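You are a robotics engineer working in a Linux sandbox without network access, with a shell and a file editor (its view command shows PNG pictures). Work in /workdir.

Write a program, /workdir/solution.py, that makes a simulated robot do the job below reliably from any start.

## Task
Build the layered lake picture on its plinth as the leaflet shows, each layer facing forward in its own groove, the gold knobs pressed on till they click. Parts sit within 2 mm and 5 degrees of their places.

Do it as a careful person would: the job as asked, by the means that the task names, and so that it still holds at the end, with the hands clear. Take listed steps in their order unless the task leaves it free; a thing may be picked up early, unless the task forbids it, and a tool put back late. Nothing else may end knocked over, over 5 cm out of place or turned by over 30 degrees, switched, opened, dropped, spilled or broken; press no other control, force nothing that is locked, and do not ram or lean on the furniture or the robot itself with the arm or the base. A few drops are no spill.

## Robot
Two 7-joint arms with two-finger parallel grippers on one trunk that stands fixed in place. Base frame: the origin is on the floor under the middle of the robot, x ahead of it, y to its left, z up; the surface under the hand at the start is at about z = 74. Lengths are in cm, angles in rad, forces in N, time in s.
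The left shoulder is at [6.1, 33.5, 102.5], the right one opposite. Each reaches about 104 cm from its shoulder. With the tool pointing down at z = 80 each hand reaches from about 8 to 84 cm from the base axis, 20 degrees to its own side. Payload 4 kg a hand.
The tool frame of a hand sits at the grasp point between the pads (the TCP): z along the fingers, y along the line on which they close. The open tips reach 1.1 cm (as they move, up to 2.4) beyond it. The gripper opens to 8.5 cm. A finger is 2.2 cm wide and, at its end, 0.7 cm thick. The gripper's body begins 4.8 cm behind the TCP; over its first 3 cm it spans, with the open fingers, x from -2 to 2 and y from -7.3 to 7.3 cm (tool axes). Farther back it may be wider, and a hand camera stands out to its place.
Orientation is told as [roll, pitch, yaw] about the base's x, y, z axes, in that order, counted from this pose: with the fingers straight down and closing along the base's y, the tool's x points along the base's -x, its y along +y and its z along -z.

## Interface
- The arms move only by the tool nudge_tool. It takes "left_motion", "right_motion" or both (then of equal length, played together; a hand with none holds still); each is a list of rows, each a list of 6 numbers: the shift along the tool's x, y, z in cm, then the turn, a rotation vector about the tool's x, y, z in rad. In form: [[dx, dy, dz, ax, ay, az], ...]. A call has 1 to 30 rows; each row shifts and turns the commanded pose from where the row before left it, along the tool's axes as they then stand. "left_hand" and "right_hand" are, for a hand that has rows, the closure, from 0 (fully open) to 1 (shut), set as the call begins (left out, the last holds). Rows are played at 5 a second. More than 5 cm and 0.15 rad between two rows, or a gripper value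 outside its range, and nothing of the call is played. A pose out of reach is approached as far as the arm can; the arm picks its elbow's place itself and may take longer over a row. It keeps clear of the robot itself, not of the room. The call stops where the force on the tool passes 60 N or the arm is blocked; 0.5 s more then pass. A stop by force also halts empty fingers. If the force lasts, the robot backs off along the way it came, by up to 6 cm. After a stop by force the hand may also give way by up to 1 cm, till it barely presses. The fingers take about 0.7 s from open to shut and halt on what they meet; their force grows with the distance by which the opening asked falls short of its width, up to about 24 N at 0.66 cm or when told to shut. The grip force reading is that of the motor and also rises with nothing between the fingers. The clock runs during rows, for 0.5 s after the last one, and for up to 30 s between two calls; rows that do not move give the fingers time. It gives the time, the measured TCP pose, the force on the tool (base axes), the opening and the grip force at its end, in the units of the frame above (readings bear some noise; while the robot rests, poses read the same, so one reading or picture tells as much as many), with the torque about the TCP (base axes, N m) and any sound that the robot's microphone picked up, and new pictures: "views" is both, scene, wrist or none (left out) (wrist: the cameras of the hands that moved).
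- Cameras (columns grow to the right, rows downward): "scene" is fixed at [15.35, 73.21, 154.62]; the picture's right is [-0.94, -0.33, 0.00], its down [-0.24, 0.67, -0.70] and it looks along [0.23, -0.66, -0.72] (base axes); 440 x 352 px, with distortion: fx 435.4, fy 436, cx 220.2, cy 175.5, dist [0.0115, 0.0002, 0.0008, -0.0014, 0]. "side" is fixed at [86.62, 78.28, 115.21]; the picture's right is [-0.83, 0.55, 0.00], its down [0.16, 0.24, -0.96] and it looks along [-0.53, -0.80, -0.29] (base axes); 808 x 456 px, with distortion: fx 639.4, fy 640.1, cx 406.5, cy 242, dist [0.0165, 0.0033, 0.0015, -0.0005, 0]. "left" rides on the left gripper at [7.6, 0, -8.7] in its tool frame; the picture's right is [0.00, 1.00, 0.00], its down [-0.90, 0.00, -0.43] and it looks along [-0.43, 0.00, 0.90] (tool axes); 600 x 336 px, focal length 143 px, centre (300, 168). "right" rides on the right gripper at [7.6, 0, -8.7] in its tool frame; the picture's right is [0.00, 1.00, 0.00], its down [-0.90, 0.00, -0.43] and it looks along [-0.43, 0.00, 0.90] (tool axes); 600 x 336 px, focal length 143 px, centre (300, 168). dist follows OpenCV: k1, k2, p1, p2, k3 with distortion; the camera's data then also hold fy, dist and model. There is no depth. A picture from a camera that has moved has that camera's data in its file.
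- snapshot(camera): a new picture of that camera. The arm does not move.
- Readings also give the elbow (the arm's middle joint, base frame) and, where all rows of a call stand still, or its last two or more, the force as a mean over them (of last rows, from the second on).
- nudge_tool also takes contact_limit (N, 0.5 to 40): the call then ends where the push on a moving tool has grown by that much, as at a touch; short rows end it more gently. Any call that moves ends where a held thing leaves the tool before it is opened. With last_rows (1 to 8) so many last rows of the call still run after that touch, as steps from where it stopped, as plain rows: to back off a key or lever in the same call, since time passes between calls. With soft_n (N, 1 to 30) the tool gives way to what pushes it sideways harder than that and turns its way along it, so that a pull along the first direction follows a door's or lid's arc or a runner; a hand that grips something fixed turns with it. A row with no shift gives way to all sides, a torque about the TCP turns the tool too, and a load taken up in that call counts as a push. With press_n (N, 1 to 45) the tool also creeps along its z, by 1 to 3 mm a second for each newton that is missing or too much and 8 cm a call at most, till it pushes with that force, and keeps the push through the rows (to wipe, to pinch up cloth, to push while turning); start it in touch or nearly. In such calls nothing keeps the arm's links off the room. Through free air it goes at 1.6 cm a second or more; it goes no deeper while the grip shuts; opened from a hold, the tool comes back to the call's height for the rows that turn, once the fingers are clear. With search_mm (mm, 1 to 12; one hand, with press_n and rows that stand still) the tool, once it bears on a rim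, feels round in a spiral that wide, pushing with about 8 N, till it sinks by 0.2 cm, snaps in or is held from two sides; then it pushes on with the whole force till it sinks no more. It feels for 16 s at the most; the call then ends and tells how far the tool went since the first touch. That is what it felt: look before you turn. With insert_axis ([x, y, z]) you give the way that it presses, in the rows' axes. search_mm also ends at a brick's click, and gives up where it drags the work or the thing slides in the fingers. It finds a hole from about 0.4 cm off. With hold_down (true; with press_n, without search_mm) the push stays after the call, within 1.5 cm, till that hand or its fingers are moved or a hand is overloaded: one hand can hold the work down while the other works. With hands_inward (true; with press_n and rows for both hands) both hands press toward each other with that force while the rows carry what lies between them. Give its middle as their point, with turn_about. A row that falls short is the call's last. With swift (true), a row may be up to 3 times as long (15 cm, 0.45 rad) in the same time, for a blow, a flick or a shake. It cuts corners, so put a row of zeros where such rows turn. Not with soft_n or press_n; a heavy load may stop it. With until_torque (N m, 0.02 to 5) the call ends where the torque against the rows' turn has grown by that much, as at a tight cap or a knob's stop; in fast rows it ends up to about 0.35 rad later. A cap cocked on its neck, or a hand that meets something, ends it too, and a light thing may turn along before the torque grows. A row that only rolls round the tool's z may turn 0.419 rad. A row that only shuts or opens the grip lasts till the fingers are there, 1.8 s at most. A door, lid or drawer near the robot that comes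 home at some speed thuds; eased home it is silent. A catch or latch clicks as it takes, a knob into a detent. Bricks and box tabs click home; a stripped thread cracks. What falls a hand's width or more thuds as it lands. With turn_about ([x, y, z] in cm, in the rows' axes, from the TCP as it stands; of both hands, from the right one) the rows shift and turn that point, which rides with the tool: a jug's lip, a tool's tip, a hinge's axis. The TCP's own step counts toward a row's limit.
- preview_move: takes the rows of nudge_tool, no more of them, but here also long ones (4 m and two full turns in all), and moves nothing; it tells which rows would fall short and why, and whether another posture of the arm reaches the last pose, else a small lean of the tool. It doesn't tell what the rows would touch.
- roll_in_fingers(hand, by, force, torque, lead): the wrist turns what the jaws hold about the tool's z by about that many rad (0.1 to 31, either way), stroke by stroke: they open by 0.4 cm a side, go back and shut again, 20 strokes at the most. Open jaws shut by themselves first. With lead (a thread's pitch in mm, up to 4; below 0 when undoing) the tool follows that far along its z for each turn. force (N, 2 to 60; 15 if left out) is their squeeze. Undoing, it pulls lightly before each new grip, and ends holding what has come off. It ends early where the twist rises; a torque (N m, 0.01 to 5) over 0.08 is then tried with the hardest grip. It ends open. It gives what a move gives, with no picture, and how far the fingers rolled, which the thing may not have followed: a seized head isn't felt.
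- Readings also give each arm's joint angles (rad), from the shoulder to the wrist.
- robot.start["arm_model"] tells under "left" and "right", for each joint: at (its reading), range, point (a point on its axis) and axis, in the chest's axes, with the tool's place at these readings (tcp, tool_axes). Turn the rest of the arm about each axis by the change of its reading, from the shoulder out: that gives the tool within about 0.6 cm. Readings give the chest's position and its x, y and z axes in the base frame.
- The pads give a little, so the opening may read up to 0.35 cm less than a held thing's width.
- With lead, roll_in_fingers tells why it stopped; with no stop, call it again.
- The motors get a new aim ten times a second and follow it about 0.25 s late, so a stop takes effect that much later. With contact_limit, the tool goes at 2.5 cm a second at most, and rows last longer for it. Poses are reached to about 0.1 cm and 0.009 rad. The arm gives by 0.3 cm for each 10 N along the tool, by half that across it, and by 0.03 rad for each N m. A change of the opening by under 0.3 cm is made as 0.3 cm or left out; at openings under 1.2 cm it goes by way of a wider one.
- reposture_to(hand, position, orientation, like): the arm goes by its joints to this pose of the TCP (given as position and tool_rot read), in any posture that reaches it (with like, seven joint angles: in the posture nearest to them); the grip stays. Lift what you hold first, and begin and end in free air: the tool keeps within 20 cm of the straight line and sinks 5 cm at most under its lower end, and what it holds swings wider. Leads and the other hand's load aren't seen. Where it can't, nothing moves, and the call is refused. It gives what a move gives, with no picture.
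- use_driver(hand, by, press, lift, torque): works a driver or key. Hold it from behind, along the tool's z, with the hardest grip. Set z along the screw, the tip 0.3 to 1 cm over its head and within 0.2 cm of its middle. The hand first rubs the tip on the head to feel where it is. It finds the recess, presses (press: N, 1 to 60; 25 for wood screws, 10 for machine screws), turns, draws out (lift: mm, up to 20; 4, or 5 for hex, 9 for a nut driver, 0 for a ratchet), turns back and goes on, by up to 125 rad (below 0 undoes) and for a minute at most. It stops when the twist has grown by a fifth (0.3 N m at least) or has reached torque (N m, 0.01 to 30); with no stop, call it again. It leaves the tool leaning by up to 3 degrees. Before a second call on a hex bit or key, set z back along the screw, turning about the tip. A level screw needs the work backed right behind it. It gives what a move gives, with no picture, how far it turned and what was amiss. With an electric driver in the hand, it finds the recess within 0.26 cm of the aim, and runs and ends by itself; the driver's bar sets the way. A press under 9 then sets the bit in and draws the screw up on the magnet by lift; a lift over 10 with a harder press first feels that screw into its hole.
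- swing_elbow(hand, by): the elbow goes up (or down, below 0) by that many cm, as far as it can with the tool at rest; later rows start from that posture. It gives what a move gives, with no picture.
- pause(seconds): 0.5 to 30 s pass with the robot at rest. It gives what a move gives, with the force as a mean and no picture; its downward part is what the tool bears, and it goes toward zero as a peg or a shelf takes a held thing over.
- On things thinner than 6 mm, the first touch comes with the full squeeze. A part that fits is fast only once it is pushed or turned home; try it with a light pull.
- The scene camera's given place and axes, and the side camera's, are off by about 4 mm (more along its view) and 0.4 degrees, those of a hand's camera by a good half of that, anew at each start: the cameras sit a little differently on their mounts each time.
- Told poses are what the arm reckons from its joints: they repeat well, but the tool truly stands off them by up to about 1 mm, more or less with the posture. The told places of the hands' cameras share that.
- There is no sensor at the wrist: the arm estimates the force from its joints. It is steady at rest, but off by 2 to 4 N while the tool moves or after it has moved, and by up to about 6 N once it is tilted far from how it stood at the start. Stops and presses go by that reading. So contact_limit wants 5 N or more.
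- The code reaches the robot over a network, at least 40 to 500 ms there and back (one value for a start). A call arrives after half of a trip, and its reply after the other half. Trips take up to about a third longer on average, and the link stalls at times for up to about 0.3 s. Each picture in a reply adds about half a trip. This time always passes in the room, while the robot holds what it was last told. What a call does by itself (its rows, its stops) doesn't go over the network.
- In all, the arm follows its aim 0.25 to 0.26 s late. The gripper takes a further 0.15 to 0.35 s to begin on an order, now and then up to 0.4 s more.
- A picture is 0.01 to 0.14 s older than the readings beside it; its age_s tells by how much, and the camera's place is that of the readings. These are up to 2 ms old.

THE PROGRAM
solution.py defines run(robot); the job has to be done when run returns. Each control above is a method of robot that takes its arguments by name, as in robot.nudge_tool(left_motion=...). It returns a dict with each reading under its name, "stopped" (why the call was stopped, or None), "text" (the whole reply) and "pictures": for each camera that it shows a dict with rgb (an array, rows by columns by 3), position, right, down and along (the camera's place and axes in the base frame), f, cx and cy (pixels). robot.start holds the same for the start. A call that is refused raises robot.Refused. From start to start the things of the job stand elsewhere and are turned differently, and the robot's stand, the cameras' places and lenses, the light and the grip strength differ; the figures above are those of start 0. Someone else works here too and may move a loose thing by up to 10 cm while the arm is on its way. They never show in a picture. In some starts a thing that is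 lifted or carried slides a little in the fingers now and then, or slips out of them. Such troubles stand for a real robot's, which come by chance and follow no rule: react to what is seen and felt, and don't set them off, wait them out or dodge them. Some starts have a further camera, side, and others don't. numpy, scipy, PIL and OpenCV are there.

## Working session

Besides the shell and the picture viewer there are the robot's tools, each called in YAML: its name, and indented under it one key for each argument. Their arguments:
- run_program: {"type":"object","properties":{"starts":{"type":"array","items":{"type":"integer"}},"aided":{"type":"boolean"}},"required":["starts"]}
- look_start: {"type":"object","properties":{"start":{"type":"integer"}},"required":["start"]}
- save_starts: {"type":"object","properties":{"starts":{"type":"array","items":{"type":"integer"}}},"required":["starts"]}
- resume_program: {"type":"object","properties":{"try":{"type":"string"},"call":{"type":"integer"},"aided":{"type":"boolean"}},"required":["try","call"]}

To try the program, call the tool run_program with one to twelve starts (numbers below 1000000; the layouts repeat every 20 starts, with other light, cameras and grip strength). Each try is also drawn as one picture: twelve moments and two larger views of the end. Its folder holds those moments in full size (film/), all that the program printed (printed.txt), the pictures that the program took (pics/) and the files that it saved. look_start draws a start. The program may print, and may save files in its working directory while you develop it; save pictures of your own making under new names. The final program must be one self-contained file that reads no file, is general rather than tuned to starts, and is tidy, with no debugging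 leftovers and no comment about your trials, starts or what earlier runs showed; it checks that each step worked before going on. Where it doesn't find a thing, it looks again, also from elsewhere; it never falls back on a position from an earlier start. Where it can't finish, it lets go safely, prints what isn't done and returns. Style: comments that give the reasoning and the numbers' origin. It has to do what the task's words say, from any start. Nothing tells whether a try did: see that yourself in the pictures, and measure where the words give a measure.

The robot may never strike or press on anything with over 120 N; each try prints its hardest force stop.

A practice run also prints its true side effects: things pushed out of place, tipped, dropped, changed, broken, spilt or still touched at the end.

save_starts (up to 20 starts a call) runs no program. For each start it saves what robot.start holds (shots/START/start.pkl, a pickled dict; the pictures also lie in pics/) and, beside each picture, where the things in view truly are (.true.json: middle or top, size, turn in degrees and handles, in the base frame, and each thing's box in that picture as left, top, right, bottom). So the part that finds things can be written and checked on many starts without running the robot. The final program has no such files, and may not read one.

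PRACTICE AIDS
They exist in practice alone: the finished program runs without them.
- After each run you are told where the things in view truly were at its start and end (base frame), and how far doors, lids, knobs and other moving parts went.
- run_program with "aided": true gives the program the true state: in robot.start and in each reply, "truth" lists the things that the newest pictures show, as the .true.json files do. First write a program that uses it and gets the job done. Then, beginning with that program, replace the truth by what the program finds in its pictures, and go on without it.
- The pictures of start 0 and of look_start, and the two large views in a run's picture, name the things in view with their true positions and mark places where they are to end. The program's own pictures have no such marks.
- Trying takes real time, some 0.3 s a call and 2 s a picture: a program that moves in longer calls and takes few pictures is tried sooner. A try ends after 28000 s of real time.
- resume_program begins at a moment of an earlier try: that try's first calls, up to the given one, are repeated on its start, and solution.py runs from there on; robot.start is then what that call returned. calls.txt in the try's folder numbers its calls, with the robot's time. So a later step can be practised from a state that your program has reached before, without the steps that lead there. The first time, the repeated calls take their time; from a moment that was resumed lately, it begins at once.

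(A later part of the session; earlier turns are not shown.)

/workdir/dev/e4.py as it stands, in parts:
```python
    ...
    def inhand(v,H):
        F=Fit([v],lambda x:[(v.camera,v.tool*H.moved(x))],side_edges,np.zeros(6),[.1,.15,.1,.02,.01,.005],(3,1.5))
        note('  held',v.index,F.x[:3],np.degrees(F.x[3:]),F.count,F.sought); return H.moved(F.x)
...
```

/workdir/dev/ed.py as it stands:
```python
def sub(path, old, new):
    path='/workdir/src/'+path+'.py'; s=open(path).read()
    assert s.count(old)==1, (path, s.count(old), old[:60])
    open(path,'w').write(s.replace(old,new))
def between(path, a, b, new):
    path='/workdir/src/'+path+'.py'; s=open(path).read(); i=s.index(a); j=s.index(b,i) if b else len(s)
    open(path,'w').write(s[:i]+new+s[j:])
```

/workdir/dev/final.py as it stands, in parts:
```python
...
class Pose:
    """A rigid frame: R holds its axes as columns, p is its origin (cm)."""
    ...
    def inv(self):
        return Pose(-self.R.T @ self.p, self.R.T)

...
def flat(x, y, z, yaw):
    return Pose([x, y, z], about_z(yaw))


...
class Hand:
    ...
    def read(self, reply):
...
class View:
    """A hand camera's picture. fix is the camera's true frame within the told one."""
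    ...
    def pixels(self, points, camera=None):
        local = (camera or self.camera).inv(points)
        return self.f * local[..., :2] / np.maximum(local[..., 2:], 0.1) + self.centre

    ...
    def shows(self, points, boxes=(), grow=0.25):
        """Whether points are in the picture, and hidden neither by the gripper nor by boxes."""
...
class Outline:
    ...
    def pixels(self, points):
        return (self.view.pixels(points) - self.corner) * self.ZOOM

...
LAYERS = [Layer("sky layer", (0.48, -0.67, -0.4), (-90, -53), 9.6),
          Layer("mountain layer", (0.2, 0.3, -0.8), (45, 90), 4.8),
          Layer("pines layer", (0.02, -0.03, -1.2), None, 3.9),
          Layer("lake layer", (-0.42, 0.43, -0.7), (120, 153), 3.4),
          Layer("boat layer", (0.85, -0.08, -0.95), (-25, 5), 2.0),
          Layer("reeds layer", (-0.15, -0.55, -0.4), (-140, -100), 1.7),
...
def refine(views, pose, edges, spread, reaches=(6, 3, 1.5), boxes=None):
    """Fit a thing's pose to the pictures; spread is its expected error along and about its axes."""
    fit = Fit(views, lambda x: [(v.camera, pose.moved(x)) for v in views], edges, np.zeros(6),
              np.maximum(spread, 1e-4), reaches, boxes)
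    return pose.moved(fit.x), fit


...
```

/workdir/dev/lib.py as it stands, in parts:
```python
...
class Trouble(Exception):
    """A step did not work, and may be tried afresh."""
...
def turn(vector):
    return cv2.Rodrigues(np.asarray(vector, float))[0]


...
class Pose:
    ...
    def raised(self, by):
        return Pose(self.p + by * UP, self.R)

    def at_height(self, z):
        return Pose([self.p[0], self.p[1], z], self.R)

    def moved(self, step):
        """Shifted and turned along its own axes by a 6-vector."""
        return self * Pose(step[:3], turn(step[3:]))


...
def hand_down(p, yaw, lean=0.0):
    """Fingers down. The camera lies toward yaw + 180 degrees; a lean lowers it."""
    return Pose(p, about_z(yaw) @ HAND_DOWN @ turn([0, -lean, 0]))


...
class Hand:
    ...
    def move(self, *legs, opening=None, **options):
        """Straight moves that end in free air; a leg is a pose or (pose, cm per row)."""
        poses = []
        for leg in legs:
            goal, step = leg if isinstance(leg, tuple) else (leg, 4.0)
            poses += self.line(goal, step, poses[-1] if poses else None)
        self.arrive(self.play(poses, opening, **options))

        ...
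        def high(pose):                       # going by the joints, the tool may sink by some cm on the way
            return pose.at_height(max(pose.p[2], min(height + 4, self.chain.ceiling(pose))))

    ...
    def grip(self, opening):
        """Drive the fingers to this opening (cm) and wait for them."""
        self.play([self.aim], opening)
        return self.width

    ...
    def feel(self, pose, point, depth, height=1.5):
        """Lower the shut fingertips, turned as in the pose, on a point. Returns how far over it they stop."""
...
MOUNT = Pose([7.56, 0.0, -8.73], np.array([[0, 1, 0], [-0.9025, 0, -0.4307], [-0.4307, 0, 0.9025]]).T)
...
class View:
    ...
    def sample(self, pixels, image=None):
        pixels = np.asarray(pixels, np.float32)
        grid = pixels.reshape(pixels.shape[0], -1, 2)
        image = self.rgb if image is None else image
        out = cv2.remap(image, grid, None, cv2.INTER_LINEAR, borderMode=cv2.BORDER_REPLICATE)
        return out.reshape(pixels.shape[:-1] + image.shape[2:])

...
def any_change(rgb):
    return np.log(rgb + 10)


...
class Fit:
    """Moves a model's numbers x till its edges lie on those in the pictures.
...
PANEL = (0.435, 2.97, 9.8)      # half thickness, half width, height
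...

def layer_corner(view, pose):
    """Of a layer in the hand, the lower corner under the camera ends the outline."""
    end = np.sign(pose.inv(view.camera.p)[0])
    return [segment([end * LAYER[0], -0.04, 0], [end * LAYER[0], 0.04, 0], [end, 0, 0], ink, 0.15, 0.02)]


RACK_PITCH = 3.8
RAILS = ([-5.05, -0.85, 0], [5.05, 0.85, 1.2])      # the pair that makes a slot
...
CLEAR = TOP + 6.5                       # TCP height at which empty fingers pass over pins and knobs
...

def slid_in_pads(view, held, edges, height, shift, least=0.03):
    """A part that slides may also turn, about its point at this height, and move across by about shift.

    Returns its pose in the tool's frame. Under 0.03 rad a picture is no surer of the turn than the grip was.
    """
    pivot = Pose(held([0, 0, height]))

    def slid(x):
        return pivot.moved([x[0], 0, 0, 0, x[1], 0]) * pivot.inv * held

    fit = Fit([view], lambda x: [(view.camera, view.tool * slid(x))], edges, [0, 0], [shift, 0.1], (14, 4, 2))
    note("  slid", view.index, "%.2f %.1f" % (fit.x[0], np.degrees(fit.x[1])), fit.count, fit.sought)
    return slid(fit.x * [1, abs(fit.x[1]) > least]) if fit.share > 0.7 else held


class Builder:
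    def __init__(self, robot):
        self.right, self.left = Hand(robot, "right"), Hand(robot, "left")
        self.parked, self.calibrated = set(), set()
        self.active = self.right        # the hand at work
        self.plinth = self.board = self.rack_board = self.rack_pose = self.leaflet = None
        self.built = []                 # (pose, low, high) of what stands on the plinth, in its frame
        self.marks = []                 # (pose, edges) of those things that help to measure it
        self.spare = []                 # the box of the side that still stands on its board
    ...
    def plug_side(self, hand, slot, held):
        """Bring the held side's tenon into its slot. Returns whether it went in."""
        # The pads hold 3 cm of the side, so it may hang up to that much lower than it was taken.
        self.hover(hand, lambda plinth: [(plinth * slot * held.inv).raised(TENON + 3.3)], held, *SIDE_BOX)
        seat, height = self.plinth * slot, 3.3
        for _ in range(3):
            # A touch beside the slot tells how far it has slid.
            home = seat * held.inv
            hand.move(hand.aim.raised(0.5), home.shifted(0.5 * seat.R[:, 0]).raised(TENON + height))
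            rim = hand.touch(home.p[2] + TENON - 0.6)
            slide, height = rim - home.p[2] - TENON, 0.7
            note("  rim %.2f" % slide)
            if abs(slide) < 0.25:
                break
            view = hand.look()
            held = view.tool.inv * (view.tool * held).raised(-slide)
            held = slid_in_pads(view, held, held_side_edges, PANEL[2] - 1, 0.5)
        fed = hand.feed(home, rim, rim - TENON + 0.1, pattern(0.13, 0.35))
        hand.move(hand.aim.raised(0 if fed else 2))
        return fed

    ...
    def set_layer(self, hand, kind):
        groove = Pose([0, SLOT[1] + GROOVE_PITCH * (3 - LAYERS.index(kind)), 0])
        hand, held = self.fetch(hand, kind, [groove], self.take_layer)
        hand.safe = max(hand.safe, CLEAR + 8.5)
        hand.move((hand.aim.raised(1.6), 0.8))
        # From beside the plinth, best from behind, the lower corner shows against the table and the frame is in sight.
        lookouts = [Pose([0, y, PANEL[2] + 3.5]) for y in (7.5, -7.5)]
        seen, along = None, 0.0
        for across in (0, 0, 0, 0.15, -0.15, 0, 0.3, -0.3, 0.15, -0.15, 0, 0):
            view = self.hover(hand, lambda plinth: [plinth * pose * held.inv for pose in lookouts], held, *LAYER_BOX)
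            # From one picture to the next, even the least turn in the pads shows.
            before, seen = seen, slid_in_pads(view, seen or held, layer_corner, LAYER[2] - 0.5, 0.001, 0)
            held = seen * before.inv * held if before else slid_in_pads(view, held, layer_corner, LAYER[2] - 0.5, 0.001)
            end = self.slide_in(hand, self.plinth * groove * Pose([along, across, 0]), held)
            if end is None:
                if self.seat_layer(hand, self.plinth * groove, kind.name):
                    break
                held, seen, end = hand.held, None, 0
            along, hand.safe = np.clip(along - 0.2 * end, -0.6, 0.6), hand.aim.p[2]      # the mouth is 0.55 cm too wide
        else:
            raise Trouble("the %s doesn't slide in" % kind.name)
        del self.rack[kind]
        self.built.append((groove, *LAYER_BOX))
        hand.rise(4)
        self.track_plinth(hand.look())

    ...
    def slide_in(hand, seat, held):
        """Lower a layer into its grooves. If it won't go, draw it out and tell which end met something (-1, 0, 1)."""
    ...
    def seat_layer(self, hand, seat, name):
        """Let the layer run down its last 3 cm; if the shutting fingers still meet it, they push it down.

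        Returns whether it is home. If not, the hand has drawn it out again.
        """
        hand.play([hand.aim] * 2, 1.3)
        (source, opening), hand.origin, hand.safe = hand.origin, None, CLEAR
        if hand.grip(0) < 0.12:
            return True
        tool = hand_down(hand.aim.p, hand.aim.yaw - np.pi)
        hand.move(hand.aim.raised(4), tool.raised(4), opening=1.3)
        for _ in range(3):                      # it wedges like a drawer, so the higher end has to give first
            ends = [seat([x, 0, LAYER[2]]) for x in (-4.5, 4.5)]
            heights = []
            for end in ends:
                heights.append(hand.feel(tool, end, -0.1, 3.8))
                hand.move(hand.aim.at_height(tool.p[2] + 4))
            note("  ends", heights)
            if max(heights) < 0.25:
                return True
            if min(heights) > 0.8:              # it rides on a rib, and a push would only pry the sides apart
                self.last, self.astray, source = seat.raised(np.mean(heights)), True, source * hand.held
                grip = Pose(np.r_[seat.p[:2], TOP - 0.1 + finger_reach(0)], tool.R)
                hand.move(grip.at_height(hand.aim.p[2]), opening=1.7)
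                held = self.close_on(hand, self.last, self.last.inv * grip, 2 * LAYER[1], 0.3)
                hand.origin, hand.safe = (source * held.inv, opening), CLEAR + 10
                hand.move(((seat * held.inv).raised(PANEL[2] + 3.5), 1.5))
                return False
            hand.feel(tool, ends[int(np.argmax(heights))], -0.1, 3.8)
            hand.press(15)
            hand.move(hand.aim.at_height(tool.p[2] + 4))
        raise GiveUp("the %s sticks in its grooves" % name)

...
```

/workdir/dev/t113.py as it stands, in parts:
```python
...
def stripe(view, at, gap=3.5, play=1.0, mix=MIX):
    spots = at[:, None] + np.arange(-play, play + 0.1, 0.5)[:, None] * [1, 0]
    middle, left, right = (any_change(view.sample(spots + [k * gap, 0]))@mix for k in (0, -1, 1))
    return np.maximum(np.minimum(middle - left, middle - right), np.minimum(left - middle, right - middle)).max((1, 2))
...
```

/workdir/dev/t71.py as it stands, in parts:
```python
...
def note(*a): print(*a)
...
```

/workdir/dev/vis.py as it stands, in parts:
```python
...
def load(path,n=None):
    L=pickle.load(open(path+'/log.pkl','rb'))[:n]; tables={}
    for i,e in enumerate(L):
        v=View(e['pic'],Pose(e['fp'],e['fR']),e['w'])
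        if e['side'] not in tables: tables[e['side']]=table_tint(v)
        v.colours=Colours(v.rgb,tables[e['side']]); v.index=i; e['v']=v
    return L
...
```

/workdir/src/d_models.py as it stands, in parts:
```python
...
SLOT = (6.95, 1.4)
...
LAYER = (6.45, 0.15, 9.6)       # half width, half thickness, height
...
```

View /tmp/m.png

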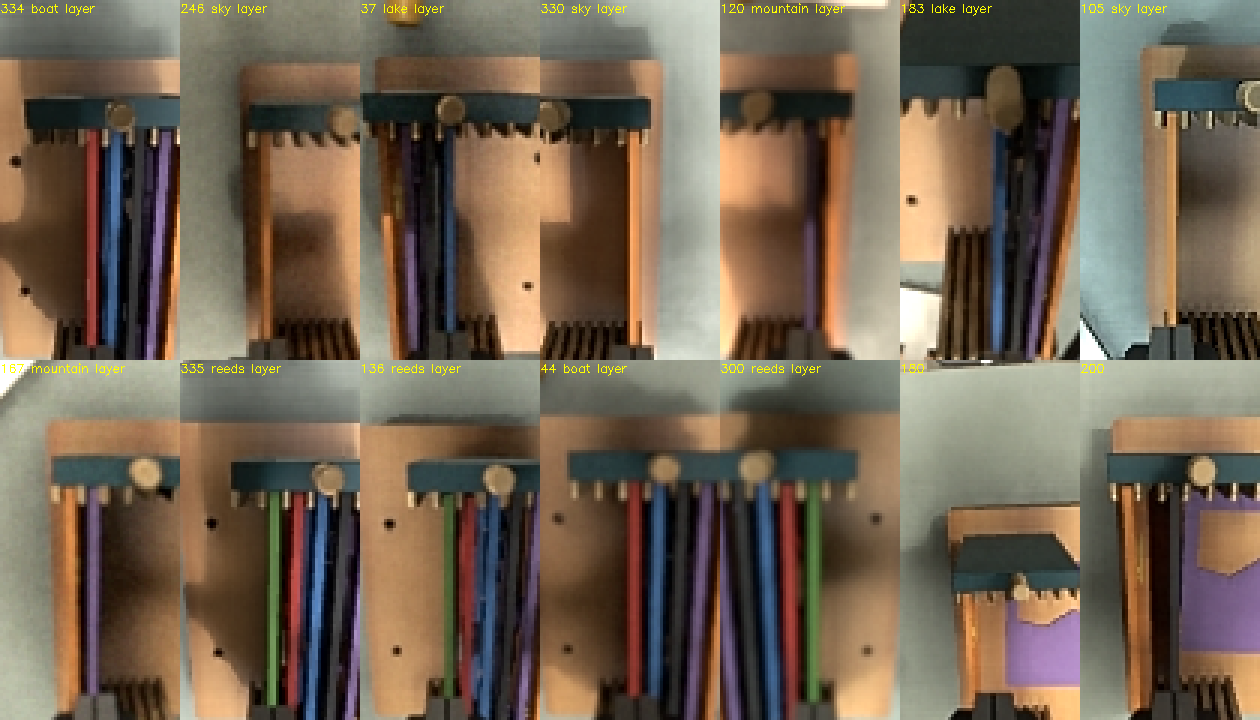

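```bash
cd /workdir; cat src/n_rescue.py; grep -n "def attempt" -A110 src/o_small.py
```

```text
    # ---- big parts that have fallen

    def furniture(self):
        """What the gripper has to keep off at all times, the table aside."""
        x, y, z = PLINTH
        # The leaflet leans back by 35 degrees.
        return [Box(self.leaflet * Pose(R=turn([0, 0.6, 0])), [0, -32, 0], [30, 32, 32]),
                Box(self.plinth, [-x, -y, -z], [x, y, 0]),
                *(Box(self.rack_pose * Pose([0, RACK_PITCH * k, 0]), *RAILS) for k in range(-3, 4)),
                *(Box(board, np.negative(BOARD), [*BOARD[:2], 0]) for board in (self.board, self.rack_board)),
                Box(Pose([0, self.right.chain.wall, 0]), [0, -50, 0], [150, 0, 200]),
                *(Box(Pose(hand.chain.points[1]), [-9, -9, -40], [9, 9, 10]) for hand in (self.left, self.right))]

    def standing(self, kind, part):
        """The big parts but this one. A layer on which it lies has been pushed over as far as its slot allows."""
        boxes = [Box(self.plinth * pose, low, high) for pose, low, high in self.built] + self.spare
        boxes += [Box(self.plinth * pose, [-0.4, -0.4, 0], [0.4, 0.4, PANEL[2] + PIN]) for pose, *_ in self.built[:2]]
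        if not self.rack and len(self.built) < 3:
            return boxes + [Box(self.rack_pose, [-8, -13, 0], [8, 13, LAYER[2]])]
        for stand in (self.stand(layer) for layer in self.rack if layer is not kind):
            rim = stand.inv(part(border(kind.box, 0, 0.5)))
            across = np.sign(rim[:, 1].mean())
            touched = Box(Pose(), *LAYER_BOX).distance(rim).min() < 0.2
            boxes.append(Box(stand * leaning(across * touched), *LAYER_BOX))
        return boxes

    def seek(self, kind):
        """Find a big part that lies anyhow. Returns its pose, the pictures and their stains."""
        leaflet, *wooden = self.furniture()[:9]
        # What may have the part's colour is left out, and so is the floor before the table's edge.
        alike = [leaflet, Box(Pose([self.board.p[0] - 21, 0, TABLE]), [-200, -200, -1], [0, 200, 0.5])]
        alike += [Box(self.plinth * pose, low, high) for pose, low, high in self.built[:2]]
        if not isinstance(kind, Layer):
            alike += self.standing(kind, self.last) + wooden * isinstance(kind, Plate)
        last = self.last(kind.middle)
        others = sorted((self.board.p, self.plinth.p, self.rack_board.p), key=lambda p: np.linalg.norm(p - last))
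        for place in [last] + others:
            for height, radius in ((22, 20), (17, 5)):
                hand, views = self.left if place[1] > 0 else self.right, []
                self.use(hand)
                for yaw, shift in ((0, -11), (0, 11), (np.pi / 2, 11), (np.pi / 2, -11)):
                    with suppress(Awkward):
                        views.append(self.look_down(hand, place + about_z(yaw) @ [0, shift, 0], TOP + height,
                                                    [yaw, yaw + np.pi]))
                stains = [stain(view, kind, alike) for view in views]
                pose, cost = find_fallen(views, stains, kind, place, radius)
                note("  sought", kind.name, len(views), pose(kind.middle), "tilt %.0f cost %.2f" % (tilt_of(pose), cost))
                place = pose(kind.middle)
                if cost > 0.3 or len(views) < 2:
                    break
            else:
                pose, fit = refine(views, kind.faced(pose, views, self.last), kind.edges,
                                   [0.3] * 3 + [0.06] * 3, (3, 2, 1.5))
                self.last = kind.on_table(pose)
                note("  found", views[-1].index, self.last(kind.middle), "tilt %.0f yaw %.0f" % (tilt_of(self.last), np.degrees(self.last.yaw)), fit.count, fit.sought)
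                return self.last, views, stains
        raise Trouble("the %s isn't to be seen" % kind.name)

    def handover(self, giver, kind, grip, seats):
        """How the other hand can take a part over: (a cost, the part's pose, that hand's grip).

        The hands meet high before the robot in a V, each coming from its own side.
        """
        taker, options = self.other(giver), [(np.inf, None, None)]
        toward = np.sign(taker.chain.points[1][1]) * Y
        for other in kind.usual:
            a, b = grip.pose.R[:, 2], other.pose.R[:, 2]
            room = min(box.distance(other.pose(np.r_[BODY, other.fingers])).min()
                       for box in hand_boxes(grip.pose, grip.width))
            if abs(a @ b) < 0.6 and room > 0.8:
                strain = self.strain(taker, kind, other, seats)
                R = (np.c_[toward, -UP, np.cross(UP, toward)]
                     @ np.array([unit(a - b), unit(a + b), unit(np.cross(a, b))]))
                for yaw in (0, 0.4, -0.4):
                    part = Pose([46, 0, TOP + 22], about_z(yaw) @ R) * Pose(-kind.middle)
                    effort = (self.effort(giver, [part * grip.pose])
                              + self.effort(taker, [part * other.pose * BACK, part * other.pose]))
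                    cost = 0.1 * effort + 0.2 * strain + 3 * max(3 - room, 0) + 2 * abs(yaw) + other.flaw
                    options.append((cost, part, other))
        return min(options, key=lambda option: option[0])

    def plan_rescue(self, kind, part, views, stains, boxes, seats):
        """The cheapest way to pick a part up: its cost, the hand, the grip, and the handover if one is needed."""
        def solid(points):
            """Judged from the two pictures that show the points most squarely; what none shows counts half."""
            best = sorted(zip(views, stains), key=lambda seen: -abs(unit(part.inv(seen[0].camera.p) - points[0])[1]))
            seen = np.array([view.sample(view.pixels(part(points))[None], pixels)[0] for view, pixels in best])
            return np.mean([np.mean(away[:2] <= 0.5) if len(away) else 0.5
                            for away in (v[~np.isnan(v)] for v in seen.T)])

        ground, furniture, options = Ground(views, part(border(kind.box, 0.5))), self.furniture(), []
        for grip in kind.usual + kind.others(solid):
            tool = part * grip.pose
            if tool.R[2, 2] > -0.25 or not self_clear(tool):
                continue
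            fingers, body = tool(grip.fingers - [0, 0, SLACK]), tool(body_points(grip.opening))
            if clearance(body, boxes) < 0.5 or clearance(fingers, furniture) <= 0:
                continue
            # The standing parts are light and give way, so the fingers may graze one if there is no better way.
            crowd = sum(np.maximum(margin - box.distance(points), 0).sum()
                        for box in boxes for points, margin in ((fingers, 0.35), (body, 1.2)))
            tried = sum(np.linalg.norm(miss.p - tool.p) < 1.5 and miss.R[:, 2] @ tool.R[:, 2] > 0.9
                        for miss in self.misses)
            cost = grip.flaw + 10 * crowd + 0.3 * ground.occupied(fingers) + 15 * (1 + tool.R[2, 2]) + 30 * tried
            options.append((cost, grip))
        best = (np.inf, None, None, None)
        for (cost, grip), hand in product(sorted(options, key=lambda option: option[0]), (self.left, self.right)):
            tool = part * grip.pose
            if cost < best[0] and hand.chain.ceiling(tool) > CLEAR:
                cost += 0.1 * self.effort(hand, [tool * BACK, tool])
                if grip in kind.usual and self.strain(hand, kind, grip, seats) < np.inf:
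                    best = min(best, (cost, hand, grip, None), key=lambda way: way[0])
                elif cost < best[0]:
                    more, *handover = self.handover(hand, kind, grip, seats)
                    best = min(best, (cost + more, hand, grip, handover), key=lambda way: way[0])
        note("  plan cost %.1f" % best[0], *(["FAIL"] if best[1] is None else [best[1].side, best[2].pose.p, best[2].pose.R[:, 2], best[2].width, "tilt %.0f" % (180 - tilt_of(part * best[2].pose)), best[3] and kind.usual.index(best[3][1])]))
        return best

    def plan_tip(self, part, boxes):
        """The hand, and its first and last pose, for shut fingertips to draw a standing layer's top into the open."""
        top, across = part([0, 0, LAYER[2]]), unit(part.R[:, 1] * [1, 1, 0])
        hull, options = np.r_[body_points(0), finger_points(0, 0.2)], [(np.inf, None)]
        for way, hand, yaw, lean, aside in product((across, -across), (self.left, self.right), (0, np.pi),
                                                   (0, 0.3, -0.3), (0, 0.5, 0.9)):
            # The tips are 2.2 cm wide and need not be centred on the edge; of leaning ones, the lower corner bears.
            first = (hand_down(top + aside * way, np.arctan2(way[1], way[0]) + yaw, lean)
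                     * Pose([0, 0, -finger_reach(0)]))
            last = first.shifted((3 + (part.p - top) @ way) * way)          # 3 cm past upright
            if ((last.p - first.p) @ way > 1
                    and all(clearance(pose(hull), boxes) > 0.1 for pose in (first, last.raised(-1.5)))):
                room = min(clearance(last([[0, 0, 3]]) + 2 * way, boxes), 4)
                cost = 0.1 * self.effort(hand, [first.raised(5), first, last]) + aside - room
                options.append((cost, (hand, first, last)))
        return min(options, key=lambda option: option[0])[1]

    def tip_over(self, hand, first, last):
        note("  tip", hand.side, first.p, last.p, "lean %.0f" % (180 - tilt_of(first)))
        self.use(hand)
        hand.travel(first.raised(5), CLEAR, 0)
        hand.move(first.raised(2.5))
        start = first.at_height(hand.touch(first.p[2] - 0.8))
        if start.p[2] < first.p[2] + 1:         # higher up, they have met something else
            hand.play(hand.line(start.shifted(last.p - first.p), 0.25), press_n=5,
                      insert_axis=(first.R.T @ -UP).tolist())
        note("  tipped", start.p - first.p, hand.pose.p - last.p)
        hand.rise(5)

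    def take_up(self, hand, kind, part, grip, boxes):
        """Measure a big part from nearby, and grip it along the tool's axis. Returns its pose in the tool's frame."""
        views, hull = [], np.r_[body_points(grip.opening), grip.fingers]
        for y in (5, -5, 0):
            way = [part * grip.pose * BACK * Pose([0, share * y, 0]) for share in (1, 0.6, 0.3)]
            if not y or (self.effort(hand, way) < np.inf and all(clearance(pose(hull), boxes) > 1 for pose in way)):
                hand.travel(way[0], 0 if views else CLEAR + 8, grip.opening)
                views.append(hand.look())
        # Its height is the least sure, so the fit starts from two.
        part, fit = max((refine(views, part.raised(z), kind.edges, [0.3] * 3 + [0.05] * 3, (10, 6, 3, 1.5),
                                lambda view: boxes) for z in (0, 0.7)), key=lambda found: found[1].share)
        note("  near", len(views), views[-1].index, fit.x[:3], np.degrees(fit.x[3:]), fit.error[:3], fit.count, fit.sought)
        if fit.share < 0.4:
            raise Trouble("the %s isn't where it was" % kind.name)
        hand.move(part * grip.pose * Pose([0, 0, -5]))
        return self.close_on(hand, part, grip.pose, grip.width, SLACK + 0.2)

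    def rescue(self, kind, seats):
        """Pick a big part up from wherever it lies. Returns the hand that has it in a usual grip, and how."""
        part, views, stains = self.seek(kind)
        boxes = self.furniture() + self.standing(kind, part)
        cost, hand, grip, handover = self.plan_rescue(kind, part, views, stains, boxes, seats)
        # A layer that stands hard by the frame leaves no room for a finger; once it lies, its cut-out does.
        tip = cost > 65 and kind in LAYERS[1:] and tilt_of(part) < 35 and self.plan_tip(part, boxes)
        if tip:
            self.tip_over(*tip)
        if tip or cost == np.inf:
            raise Trouble("the %s can't be gripped as it lies" % kind.name)
        taker = self.other(hand)
        if handover and taker not in self.calibrated:
            self.use(taker)
        self.use(hand)
        self.misses.append(part * grip.pose)
        held = self.take_up(hand, kind, part, grip, boxes)
        hand.safe = CLEAR + 12
        hand.move((hand.aim.raised(3), 0.6))
        if not handover:
            return hand, held
        hand.travel(handover[0] * held.inv, hand.safe)
        self.parked.discard(taker)
        held = self.take_up(taker, kind, *handover, hand_boxes(hand.aim, grip.width))
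        # Should the part not go in, it is set down before the plinth or behind it, wherever there is more room.
        x, y, _ = self.plinth.p
        x += (12 + 5 * abs(self.plinth.R[0, 0])) * np.sign(self.leaflet.p[0] + 18 - 2 * x)
        self.last = Pose([x, y, TABLE - 1], self.plinth.R @ seats[0].R)
        taker.origin = self.last * held.inv, taker.origin[1]
        taker.safe, self.active = hand.safe, taker
        hand.let_go(grip.opening, 0)
        hand.move((hand.aim * BACK, 2))
        self.park(hand)
        return taker, held
415:    def attempt(self, step, hand, *arguments):
416-        """Do a step; where it fails, start it afresh. A knob or rose may then go to the other hand."""
417-        self.last, self.astray, self.hints, self.active = None, False, [], hand
418-        for tries in range(12):
419-            try:
420-                note("==", step.__name__, [getattr(a, "name", a) for a in arguments], hand.side, hand.robot.n, "t%.0f" % hand.robot.t)
421-                if not self.astray:
422-                    self.use(hand)
423-                return step(hand, *arguments)
424-            except FAILURES as why:
425-                reason = why
426-                note("!!", step.__name__, why, hand.robot.n, traceback.format_exc()[-400:] * (not isinstance(why, Trouble)))
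427-                print("Trying again: %s." % why)
428-                # A big part that has fallen, or has failed twice from its place in the kit, is sought anew.
429-                if self.last and isinstance(why, Lost):
430-                    self.last = self.active.pose * self.active.held
431-                self.astray = bool(self.last and (self.astray or tries or isinstance(why, Lost)))
432-                with suppress(*FAILURES):
433-                    self.active.look()
434-                    self.recover(self.active)
435-                if step in (self.set_knob, self.set_rose) and isinstance(why, Awkward):
436-                    hand = self.other(hand)
437-        raise GiveUp(reason)
438-
439-    def build(self):
440-        right, left = self.right, self.left
441-        steps = [("the look at the kit", self.survey, right),
442-                 ("the first side", self.set_side, right),
443-                 ("the second side", self.set_side, right),
444-                 *(("the " + layer.name, self.set_layer, left, layer) for layer in LAYERS),
445-                 ("the top plate", self.set_plate, right),
446-                 ("the left knob", self.set_knob, right, -1),
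447-                 ("the right knob", self.set_knob, right, 1),
448-                 ("the green rose", self.set_rose, right, GreenRose, 1),
449-                 ("the pink rose", self.set_rose, right, PinkRose, -1)]
450-        for number, (_, *step) in enumerate(steps):
451-            try:
452-                self.attempt(*step)
453-            except GiveUp as why:
454-                print("Stopped: %s. Not done: %s." % (why, ", ".join(name for name, *_ in steps[number:])))
455-                break
456-        else:
457-            print("The lake picture is built.")
458-        for hand in (self.left, self.right):
459-            with suppress(*FAILURES):
460-                self.park(hand)
```

```bash
cd /workdir; cat > dev/t115.py <<'E'
exec(open('/workdir/dev/t113.py').read().split("V=[")[0])
names=[l.name for l in LAYERS]
R=[]
for k,d in enumerate(S):
    v=View(d['pic'],Pose(d['fp'],d['fR']),d['w']); p=d['plinth']
    pl=flat(*p['centre'][:2],76.4,np.radians(p['yaw']))
    j=names.index(d['name']); best=None
    L=np.array(d['layer']['centre'])
    pl=min((pl,pl*flat(0,0,0,np.pi)),key=lambda q:abs(q.inv(L)[1]-(SLOT[1]+0.8*(3-j))))
    pl,fit=refine([v],pl,plinth_edges,[0.1,0.1,0.02,0,0,0.01],(2,1.5))
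    row=[]
    for jj in (j,j+1):
        top=pl([[x,SLOT[1]+0.8*(3-jj),LAYER[2]] for x in np.arange(-5.5,5.6,0.25)])
        top=top[v.shows(top)]
        for gap,play in ((3,1.5),(4,1.5),(4,2.5)):
            row.append(np.median(stripe(v,v.pixels(top),gap,play)))
    R.append(row+[j,len(top),L[2],abs(pl.inv(L)[1]-(SLOT[1]+0.8*(3-j)))])
R=np.array(R); ok=(np.abs(R[:,8]-81.2)<0.11)&(R[:,9]<0.25)
print((~ok).sum(),R[~ok],R[:,7].min())
for j in range(7):
    m=ok&(R[:,6]==j)
    print(names[j][:6],m.sum(),*[ '| in %s out %s'%(np.percentile(R[m,c],[0,3]),np.percentile(R[m,c+3],[90,100])) for c in range(3)])
print(np.where(ok&(R[:,1]<0.25))[0],np.where(ok&(R[:,4]>0.15)&(R[:,6]<6))[0])
E
python3 dev/t115.py
```

```text
0 [] 23.0
sky la 68 | in [0.1  0.13] out [0.09 0.17] | in [0.14 0.16] out [0.16 0.22] | in [0.16 0.18] out [0.2  0.32]
mounta 61 | in [0.39 0.41] out [0.15 0.19] | in [0.48 0.52] out [0.21 0.31] | in [0.5  0.56] out [0.22 0.32]
pines  56 | in [0.15 0.16] out [0.06 0.09] | in [0.21 0.25] out [0.14 0.23] | in [0.38 0.41] out [0.23 0.27]
lake l 60 | in [0.34 0.34] out [0.81 1.2 ] | in [0.39 0.42] out [0.44 0.61] | in [0.39 0.46] out [0.61 0.82]
boat l 55 | in [0.34 0.37] out [0.14 0.2 ] | in [0.42 0.44] out [0.28 0.37] | in [0.46 0.52] out [0.38 0.58]
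reeds  55 | in [0.35 0.38] out [0.12 0.2 ] | in [0.38 0.42] out [0.26 0.35] | in [0.38 0.44] out [0.3  0.39]
window 57 | in [0.16 0.19] out [0.1  0.14] | in [0.17 0.23] out [0.19 0.26] | in [0.2  0.28] out [0.24 0.29]
[  2  16  20  21  49  51  56  63  83  98 105 112 119 131 152 166 179 187 206 207 214 221 224 232 235 254 268 274 281 288 295 302 323 337 350 377 384 391 398 405] [  1   2   3   4   5  10  17  18  22  24  25  31  36  37  40  41  43  44  45  47  48  59  60  61  64  65  66  67  68  73  80  87  91  92  94  95 101 102 103 108 112 113 115 117 122 123 124 134 142
 146 148 149 152 155 156 160 161 162 163 164 166 167 169 170 171 175 176 183 184 190 191 192 195 196 198 203 210 211 212 217 222 225 227 228 229 232 238 242 250 252 255 257 259 264 271 277 284 285
 289 291 292 293 298 305 312 324 326 327 328 333 334 335 337 338 340 341 342 345 346 353 360 361 364 366 367 373 378 380 381 382 387 401 402 403 408 409 410]
```

```bash
cd /workdir; sed -n 95,327p src/b_arm.py; grep -n "def recover" -A32 src/o_small.py; cat dev/ed.py dev/b.sh dev/n.sh
```

```text
        self.robot, self.side = robot, side
        self.chain = Chain(robot.start, side)
        self.closure = 0.0
        self.fix = Pose()             # the camera's true frame within the told one
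        self.safe = CLEAR             # the height at which hand and load pass over everything
        self.origin = None            # where it gripped what it holds, and with what opening it came
        self.held = Pose()            # the last thing that it gripped, in the tool's frame
        self.table = None             # the table's tint in this camera
        self.bias = np.zeros(3)       # the tool's place by the camera's reading, less that by its own
        self.read(robot.start)
        self.aim = self.pose          # the commanded pose, from which rows count
        self.sure = True              # False where a touch has left the aim only roughly known

    def read(self, reply):
        side = self.side
        self.reply = reply
        R = Rotation.from_euler("xyz", reply[side + "_tool_rot"]).as_matrix() @ HAND_DOWN
        self.pose = Pose(reply[side + "_position"] + self.bias, R)
        self.q = np.array(reply[side + "_joint angles"])
        self.force = np.array(reply[side + "_force"])
        self.width = reply[side + "_gripper_width"]

    def call(self, control, **arguments):
        try:
            self.read(getattr(self.robot, control)(**arguments))
        except self.robot.Refused as why:
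            raise Awkward("the %s arm refused a move: %s" % (self.side, why))

    def play(self, poses, opening=None, **options):
        """Send the poses as rows. Returns why the call stopped, or None."""
        if opening is not None:
            self.closure = float(np.clip(1 - opening / 8.5, 0, 1))
        for first in range(0, len(poses), 30):
            rows, last = [], self.aim
            for pose in poses[first:first + 30]:
                step = last.inv * pose
                rows.append([float(v) for v in np.r_[step.p, turn_of(step.R)]])
                last = pose
            arguments = {self.side + "_motion": rows, **options}
            if opening is not None and first == 0:
                arguments[self.side + "_hand"] = self.closure
            self.call("nudge_tool", **arguments)
            self.aim = last
            if self.reply["stopped"] or "press_n" in options or "soft_n" in options:
                self.aim, self.sure = self.pose, False
            if self.reply["stopped"]:
                return self.reply["stopped"]
        return None

    def line(self, goal, step=4.0, start=None):
        """Poses on the straight way to the goal, at most step cm and 0.147 rad apart."""
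        start = start or self.aim
        swing = turn_of(start.R.T @ goal.R)
        n = int(max(1, np.ceil(np.linalg.norm(goal.p - start.p) / step - 1e-6),
                    np.ceil(np.linalg.norm(swing) / 0.147)))
        return [Pose(start.p + (goal.p - start.p) * k / n, start.R @ turn(swing * k / n))
                for k in range(1, n + 1)]

    def check(self, stopped):
        if stopped and "left the tool" in stopped:
            self.call("pause", seconds=0.5)
            if self.width < 8.5 * (1 - self.closure) + 0.12:       # a part that only shifted keeps the fingers apart
                self.origin = None
                raise Lost("the part slipped out of the %s hand" % self.side)
        if stopped:
            raise Trouble("the %s hand %s" % (self.side, stopped))

    def arrive(self, stopped):
        """Check a move through free air, and keep the aim in step with the readings."""
        self.check(stopped)
        for _ in range(2):
            off = self.aim.inv * self.pose
            off = np.r_[off.p, turn_of(off.R)]
            short = self.sure and (np.linalg.norm(off[:3]) > 0.4 or np.linalg.norm(off[3:]) > 0.02)
            if not short:
                self.aim = self.aim.moved(off * (0.4 if self.sure else 1.0))
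                self.sure = True
                return
            self.check(self.play([self.aim] * 3))         # it may only be lagging
        self.aim, self.sure = self.pose, False
        raise Awkward("the %s hand fell short of its aim" % self.side)

    def advance(self, goal, step, force):
        """Straight to the goal, or till something bears. Returns whether it did."""
        stopped = self.play(self.line(goal, step), contact_limit=force)
        if stopped and "as much as was asked" not in stopped:
            self.check(stopped)
        return bool(stopped)

    def lower(self, z, step=0.4, force=6):
        return self.advance(self.aim.at_height(z), step, force)

    def touch(self, z):
        """Lower a held part so slowly that it won't be pushed along in the pads. Returns the height reached."""
        self.lower(z, 0.1, 5)
        return self.pose.p[2]

    def feed(self, aim, rim, end, shifts):
        """Lower a part past a rim, down to the end (both heights of the TCP). Returns whether it went in.

        Where it lands on the rim it is lifted, and tried again at the next shift.
        """
        ahead = about_z(aim.yaw)
        for shift in shifts:
            self.move(self.aim.at_height(rim + 0.35), aim.shifted(ahead @ shift).at_height(rim + 0.35))
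            # 0.35 cm too deep means about 4 N, whatever the force reading does.
            self.lower(rim - 0.35, 0.15, 5)
            if self.pose.p[2] < rim - 0.15 and self.touch(end) < rim - 0.6 * (rim - end):
                note("  fed", shift, self.pose.p - aim.p, "%.2f %.2f" % (rim - self.pose.p[2], rim - end))
                return True
            note("  miss", shift, self.pose.p - aim.p, "%.2f" % (rim - self.pose.p[2]))
        return False

    def press(self, force, rows=5, **options):
        """Push straight down with this force, however the tool leans. Returns whether something clicked."""
        down = (self.aim.R.T @ -UP).tolist()
        stopped = self.play([self.aim] * rows, press_n=force, insert_axis=down, **options)
        if stopped and "left the tool" in stopped:
            self.check(stopped)
        return any(sound in str(self.reply.get("heard")) for sound in ("snap", "click"))

    def move(self, *legs, opening=None, **options):
        """Straight moves that end in free air; a leg is a pose or (pose, cm per row)."""
        poses = []
        for leg in legs:
            goal, step = leg if isinstance(leg, tuple) else (leg, 4.0)
            poses += self.line(goal, step, poses[-1] if poses else None)
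        self.arrive(self.play(poses, opening, **options))

    def route(self, goal, height, start, q):
        """Rows up to the height, across and down, and the joints after them; None if there are none.

        The tool turns about the vertical the short way, or the long way if a joint forbids that.
        Far out, the way sinks under the height as far as the arm's length demands.
        """
        def lowered(pose):
            return pose.at_height(min(pose.p[2], max(self.chain.ceiling(pose), min(start.p[2], goal.p[2]))))

        first, over = (pose.at_height(max(height, pose.p[2])) for pose in (start, goal))
        up = self.line(lowered(first), start=start) if lowered(first).p[2] > start.p[2] else []
        down = self.line(goal, start=lowered(over)) if lowered(over).p[2] > goal.p[2] else []
        whole = over.R @ first.R.T
        short = np.arctan2(whole[1, 0] - whole[0, 1], whole[0, 0] + whole[1, 1])
        tilt = turn_of((about_z(short) @ first.R).T @ over.R)
        way = max(np.linalg.norm(over.p - first.p), np.linalg.norm(lowered(over).p - lowered(first).p))
        for spin in (short, short - np.copysign(2 * np.pi, short)):
            n = int(max(1, np.ceil(way / 4.0), np.ceil((abs(spin) + np.linalg.norm(tilt)) / 0.145)))
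            rows = list(up)
            for k in np.arange(1, n + 1) / n:
                pose = Pose(first.p + (over.p - first.p) * k, about_z(spin * k) @ first.R @ turn(tilt * k))
                rows += self.line(lowered(pose), 4.9, rows[-1] if rows else start)
            rows += down or self.line(goal, start=rows[-1])[int(np.allclose(goal.p, rows[-1].p)):]
            end = self.chain.follow(rows, q)
            if end is not None:
                return rows, end
        return None

    def travel(self, goal, height=0.0, opening=None):
        """Go to the goal by way of the height; by the joints where rows can't do it."""
        if abs(self.q[2]) > 1.0:              # rows let the elbow drift sideways over time
            self.call("swing_elbow", hand=self.side, by=30)
        way = self.route(goal, height, self.aim, self.q)
        if way:
            self.arrive(self.play(way[0], opening))
            return

        def high(pose):                       # going by the joints, the tool may sink by some cm on the way
            return pose.at_height(max(pose.p[2], min(height + 4, self.chain.ceiling(pose))))

        # The change of posture ends over the goal, or nearer to the place where the arm has most freedom.
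        inward = (self.chain.points[1] * [1, 0.7, 0] + [36, 0, 0] - goal.p) * [1, 1, 0]
        for share in (0, 0.3, 0.6, 1):
            via = high(goal.shifted(share * inward))
            q = self.chain.posture(via)
            if q is not None and (share == 0 or self.route(goal, height, via, q)):
                self.move(high(self.aim), opening=opening)
                with suppress(Awkward):
                    self.reposture(via, q)
                    return self.arrive(self.play(self.route(goal, height, via, q)[0] if share else self.line(goal)))
        raise Awkward("out of the %s hand's reach" % self.side)

    def reposture(self, goal, q):
        angles = Rotation.from_matrix(goal.R @ HAND_DOWN).as_euler("xyz")
        self.call("reposture_to", hand=self.side, position=(goal.p - self.bias).tolist(),
                  orientation=angles.tolist(), like=q.tolist())
        self.aim = self.pose if self.reply["stopped"] else goal
        self.arrive(self.reply["stopped"])

    def grip(self, opening):
        """Drive the fingers to this opening (cm) and wait for them."""
        self.play([self.aim], opening)
        return self.width

    def pinch(self, width):
        """Close on a frail thing in the least steps there are (0.3 cm, about 12 N) till it is held."""
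        def bears(opening):
            self.play([self.aim] * 3, opening)
            return self.reply[self.side + "_gripper_force"] > 11

        for opening in np.arange(width + 0.24, width - 1.1, -0.31):
            if bears(opening) and bears(None):          # the motor's force also rises while the fingers move
                break
        return self.width

    def rise(self, by):
        """Go up by that much, or as far as the arm reaches."""
        with suppress(Awkward):
            self.move(self.aim.raised(by))

    def let_go(self, opening, rise):
        self.grip(opening)
        self.origin, self.safe = None, CLEAR
        self.rise(rise)

    def feel(self, pose, point, depth, height=1.5):
        """Lower the shut fingertips, turned as in the pose, on a point. Returns how far over it they stop."""
        # Of fingers that lean by 15 degrees only the lower edge touches.
        tip = [np.interp(pose.R[2, 0], [-0.26, -0.1, 0.1, 0.26], [1, 0, 0, -1]), 0, finger_reach(0)]
        over = pose.shifted(point - pose(tip))
        self.move(over.raised(height), opening=0)
        self.grip(0)
        return self.touch(over.p[2] - depth) - over.p[2]

    def look(self):
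        """A picture. Its camera pose is the finest reading there is, so it also trims the others."""
        view = View(self.robot.snapshot(camera=self.side)["pictures"][self.side], self.fix, self.width)
        if self.table is None:
            self.table = table_tint(view)
        view.colours = Colours(view.rgb, self.table)
        trim = 0.3 * (view.tool.p - self.pose.p)
        self.bias = self.bias + trim
        self.aim, self.pose = self.aim.shifted(trim), self.pose.shifted(trim)
        return view
396:    def recover(self, hand):
397-        """After a failed step: put back what the hand holds, and take the hand up."""
398-        if hand.origin and hand.width > 0.15:
399-            place, opening = hand.origin
400-            try:
401-                self.park(self.other(hand))
402-                hand.travel(place.raised(5), hand.safe)
403-            except Trouble:
404-                place = place.at_height(TABLE + 2.5)        # then wherever it is, but set down, not dropped
405-            hand.touch(place.p[2])
406-            hand.let_go(opening, 4)
407-        hand.origin, hand.safe, self.overview = None, CLEAR, None
408-        # Where the other arm or a joint's stop is in the way, the hand rises nearer to its own side.
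409-        inward = unit((hand.chain.points[1] + [36, 0, 0] - hand.aim.p) * [1, 1, 0])
410-        for shift in (0, 5, 10):
411-            with suppress(Awkward):
412-                pose = hand.aim.shifted(shift * inward)
413-                return hand.move(pose.at_height(max(pose.p[2], min(CLEAR, hand.chain.ceiling(pose)))))
414-
415-    def attempt(self, step, hand, *arguments):
416-        """Do a step; where it fails, start it afresh. A knob or rose may then go to the other hand."""
417-        self.last, self.astray, self.hints, self.active = None, False, [], hand
418-        for tries in range(12):
419-            try:
420-                note("==", step.__name__, [getattr(a, "name", a) for a in arguments], hand.side, hand.robot.n, "t%.0f" % hand.robot.t)
421-                if not self.astray:
422-                    self.use(hand)
423-                return step(hand, *arguments)
424-            except FAILURES as why:
425-                reason = why
426-                note("!!", step.__name__, why, hand.robot.n, traceback.format_exc()[-400:] * (not isinstance(why, Trouble)))
427-                print("Trying again: %s." % why)
428-                # A big part that has fallen, or has failed twice from its place in the kit, is sought anew.
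def sub(path, old, new):
    path='/workdir/src/'+path+'.py'; s=open(path).read()
    assert s.count(old)==1, (path, s.count(old), old[:60])
    open(path,'w').write(s.replace(old,new))
def between(path, a, b, new):
    path='/workdir/src/'+path+'.py'; s=open(path).read(); i=s.index(a); j=s.index(b,i) if b else len(s)
    open(path,'w').write(s[:i]+new+s[j:])
cd /workdir; sh dev/mk.sh; cat dev/lib.py dev/rec.py dev/${1:-e9}.py > solution.py; python3 dev/lint.py
# n.sh run pattern [lines]: notes from the first match on
sed -n "/$2/,\$p" /workdir/runs/$1/notes.txt | grep -v "as much as was asked *$" | grep -v "^  miss" | cut -c1-${4:-190} | head -${3:-60}
```

```bash
cd /workdir; cp -r src bak/src_041; cat > /tmp/e.py <<'E'
exec(open('/workdir/dev/ed.py').read())
between('d_models','def layer_corner(','RACK_PITCH = 3.8','''def swung(held, angle):
    """The pose of a layer in the hand once it has turned in the pads, which hold it 0.5 cm under its top."""
    pivot = Pose(held([0, 0, LAYER[2] - 0.5]))
    return pivot * Pose(R=turn([0, angle, 0])) * pivot.inv * held


def swing_seen(view, held):
    """How far a layer has turned in the pads, or None where the picture doesn't tell.

    Seen edge-on it is a thin stripe that ends at its lower corner. Unlike the hand's shadow, in which it
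    may lie, a stripe differs from the ground on both its sides, in some colour or in the ratio of two.
    """
    angles = np.arange(-0.2, 0.3, 0.004)                # a third of a pixel apart
    corner = [np.sign(held.inv(MOUNT.p)[0]) * LAYER[0], 0, 0]
    way = view.pixels(view.tool([swung(held, angle)(corner) for angle in angles]))
    mix = np.c_[np.eye(3), [1, -1, 0], [0, -1, 1]]
    middle, left, right = (any_change(view.sample(way[:, None] + [[x + k / 2, 0] for k in (-1, 0, 1)])) @ mix
                           for x in (0, -3, 3))
    stripe = np.maximum(np.minimum(middle - left, middle - right), np.minimum(left - middle, right - middle)).max((1, 2))
    end = np.clip(np.argmax(np.cumsum(np.minimum(stripe, 0.3) - 0.15)), 12, len(angles) - 13)
    inner, outer = stripe[end - 12:end - 7].mean(), stripe[end + 8:end + 13].mean()
    if outer > 0.1 or inner < outer + 0.15:             # the grain makes up to 0.1
        return None
    # Its tip is blurred, and seems to end a pixel short.
    return angles[end - 6] + 0.004 * np.clip((stripe[end - 8:end + 8] - outer) / (inner - outer), 0, 1).sum()


''')
between('m_builder','def slid_in_pads(','class Builder:','''def slid_in_pads(view, held):
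    """A side that slides may also turn, about its top, and move across. Returns its pose in the tool's frame."""
    pivot = Pose(held([0, 0, PANEL[2] - 1]))

    def slid(x):
        return pivot.moved([x[0], 0, 0, 0, x[1], 0]) * pivot.inv * held

    fit = Fit([view], lambda x: [(view.camera, view.tool * slid(x))], held_side_edges, [0, 0], [0.5, 0.1], (14, 4, 2))
    note("  slid", view.index, "%.2f %.1f" % (fit.x[0], np.degrees(fit.x[1])), fit.count, fit.sought)
    # Under 0.03 rad a picture is no surer of the turn than the grip was.
    return slid(fit.x * [1, abs(fit.x[1]) > 0.03]) if fit.share > 0.7 else held


''')
sub('m_builder','''            held = view.tool.inv * (view.tool * held).raised(-slide)
            held = slid_in_pads(view, held, held_side_edges, PANEL[2] - 1, 0.5)
''','''            held = slid_in_pads(view, view.tool.inv * (view.tool * held).raised(-slide))
''')
sub('m_builder','''        seen, along = None, 0.0
''','''        taken, zero, along = held, None, 0.0
''')
between('m_builder','            # From one picture to the next, even','            end = self.slide_in(','''            swing = swing_seen(view, taken)
            note("  swing", view.index, swing and "%.1f" % np.degrees(swing))
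            if swing is not None:
                # Up to 0.035 rad may be the first picture's own error; from then on even the least turn shows.
                zero = swing * (abs(swing) < 0.035) if zero is None else zero
                held = swung(taken, swing - zero)
''')
sub('m_builder','''                held, seen, end = hand.held, None, 0
''','''                taken, held, zero, end = hand.held, hand.held, None, 0
''')
between('m_builder','''        hand.play([hand.aim] * 2, 1.3)
        (source, opening)''','''            note("  ends", heights)''','''        def felt(tool, x, start):
            """How far its top stands too high. 0.25 cm to the front, the fingertips miss the layer behind it."""
            height = hand.feel(tool, seat([x, -0.25, LAYER[2]]), 0.8, start)
            note("  felt %.2f" % height)
            if height < -0.55:
                self.last, self.astray = seat, True
                raise Trouble("the %s isn't in its grooves" % name)
            return height

        hand.play([hand.aim] * 2, 1.3)
        (source, opening), hand.origin, hand.safe = hand.origin, None, CLEAR
        if hand.grip(0) < 0.12 and felt(hand.aim, 0, 0.5) < 0.25:
            return True
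        tool = hand_down(hand.aim.p, hand.aim.yaw - np.pi)
        hand.move(hand.aim.raised(4), tool.raised(4), opening=1.3)
        for _ in range(3):                      # it wedges like a drawer, so the higher end has to give first
            ends, heights = (-4.5, 4.5), []
            for end in ends:
                heights.append(felt(tool, end, 3.8))
                hand.move(hand.aim.at_height(tool.p[2] + 4))
''')
sub('m_builder','''            hand.feel(tool, ends[int(np.argmax(heights))], -0.1, 3.8)
''','''            felt(tool, ends[int(np.argmax(heights))], 3.8)
''')
E
python3 /tmp/e.py; sh dev/b.sh; cat > dev/t116.py <<'E'
import pickle,json
exec(open('/workdir/dev/lib.py').read())
np.set_printoptions(suppress=True,precision=2,linewidth=200)
def pic(n,run='041_start494',side='left'):
    d=json.load(open(f'/workdir/runs/{run}/pics/{n:03d}_{side}.json')); d['rgb']=cv2.imread(f'/workdir/runs/{run}/pics/{n:03d}_{side}.png')[:,:,::-1]; return d
D,S=pickle.load(open('dev/inhand.pkl','rb'))
A=np.degrees(np.array([swing_seen(View(d['pic'],Pose(d['fp'],d['fR']),d['w']),Pose(d['hp'],d['hR'])) for d in D],float))
T=np.array([(d['tilt'],d['lean']) for d in D]); ok=(T[:,0]==0)&(np.abs(T[:,1])<0.6)
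print(np.isnan(A[ok]).sum(),ok.sum(),np.nanpercentile(A[ok],[0,1,5,25,50,75,95,99,100]),(np.abs(A[ok])>2).sum())
for k in np.where(T[:,0]>=2)[0]: print(k,'%.1f'%A[k],T[k],end='; ')
h=Pose(D[0]['hp'],D[0]['hR'])
print([(n,np.degrees(np.array(swing_seen(View(pic(n),Pose(),0.3),h),float)).round(1).item()) for n in (125,131,139,148,157,269,275,282,291)])
E
python3 dev/t116.py; cat dev/e9.py | head -40
```

```text
never used: ['TRUTH', 'os', 'run', 'truth']
unused in cue {'view'}
19 473 [-1.92 -1.66 -1.15 -0.61 -0.16  0.26  0.92  2.19 15.67] 6
83 0.7 [ 2.   -0.32]; 289 -1.0 [ 2.   -0.01]; 320 nan [ 7.  -0.3]; 322 3.3 [3.   0.07]; 324 nan [ 2.   -0.16]; 329 -5.3 [11.    0.23]; 330 -5.3 [10.   -4.77]; 331 -5.3 [10.   -5.25]; 332 -5.3 [11.  -5.2]; 333 -5.3 [11.   -5.21]; 334 -5.7 [15.   -5.12]; 335 -6.0 [17.   -5.66]; 336 nan [42.   -5.91]; 337 nan [ 41.   -12.75]; 338 nan [ 45.   -15.26]; 339 nan [ 47.   -18.17]; 341 6.1 [ 6.   -0.06]; 343 -6.5 [ 7.  -0.4]; 404 nan [ 3.   -3.32]; 411 -1.3 [2.  0.2]; [(125, nan), (131, nan), (139, nan), (148, nan), (157, nan), (269, nan), (275, nan), (282, nan), (291, nan)]

def run(robot):
    robot=Spy(robot)
    try: Builder(robot).build()
    except Exception:
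        note(traceback.format_exc()[-900:]); print('CRASH')
    finally: save()
```

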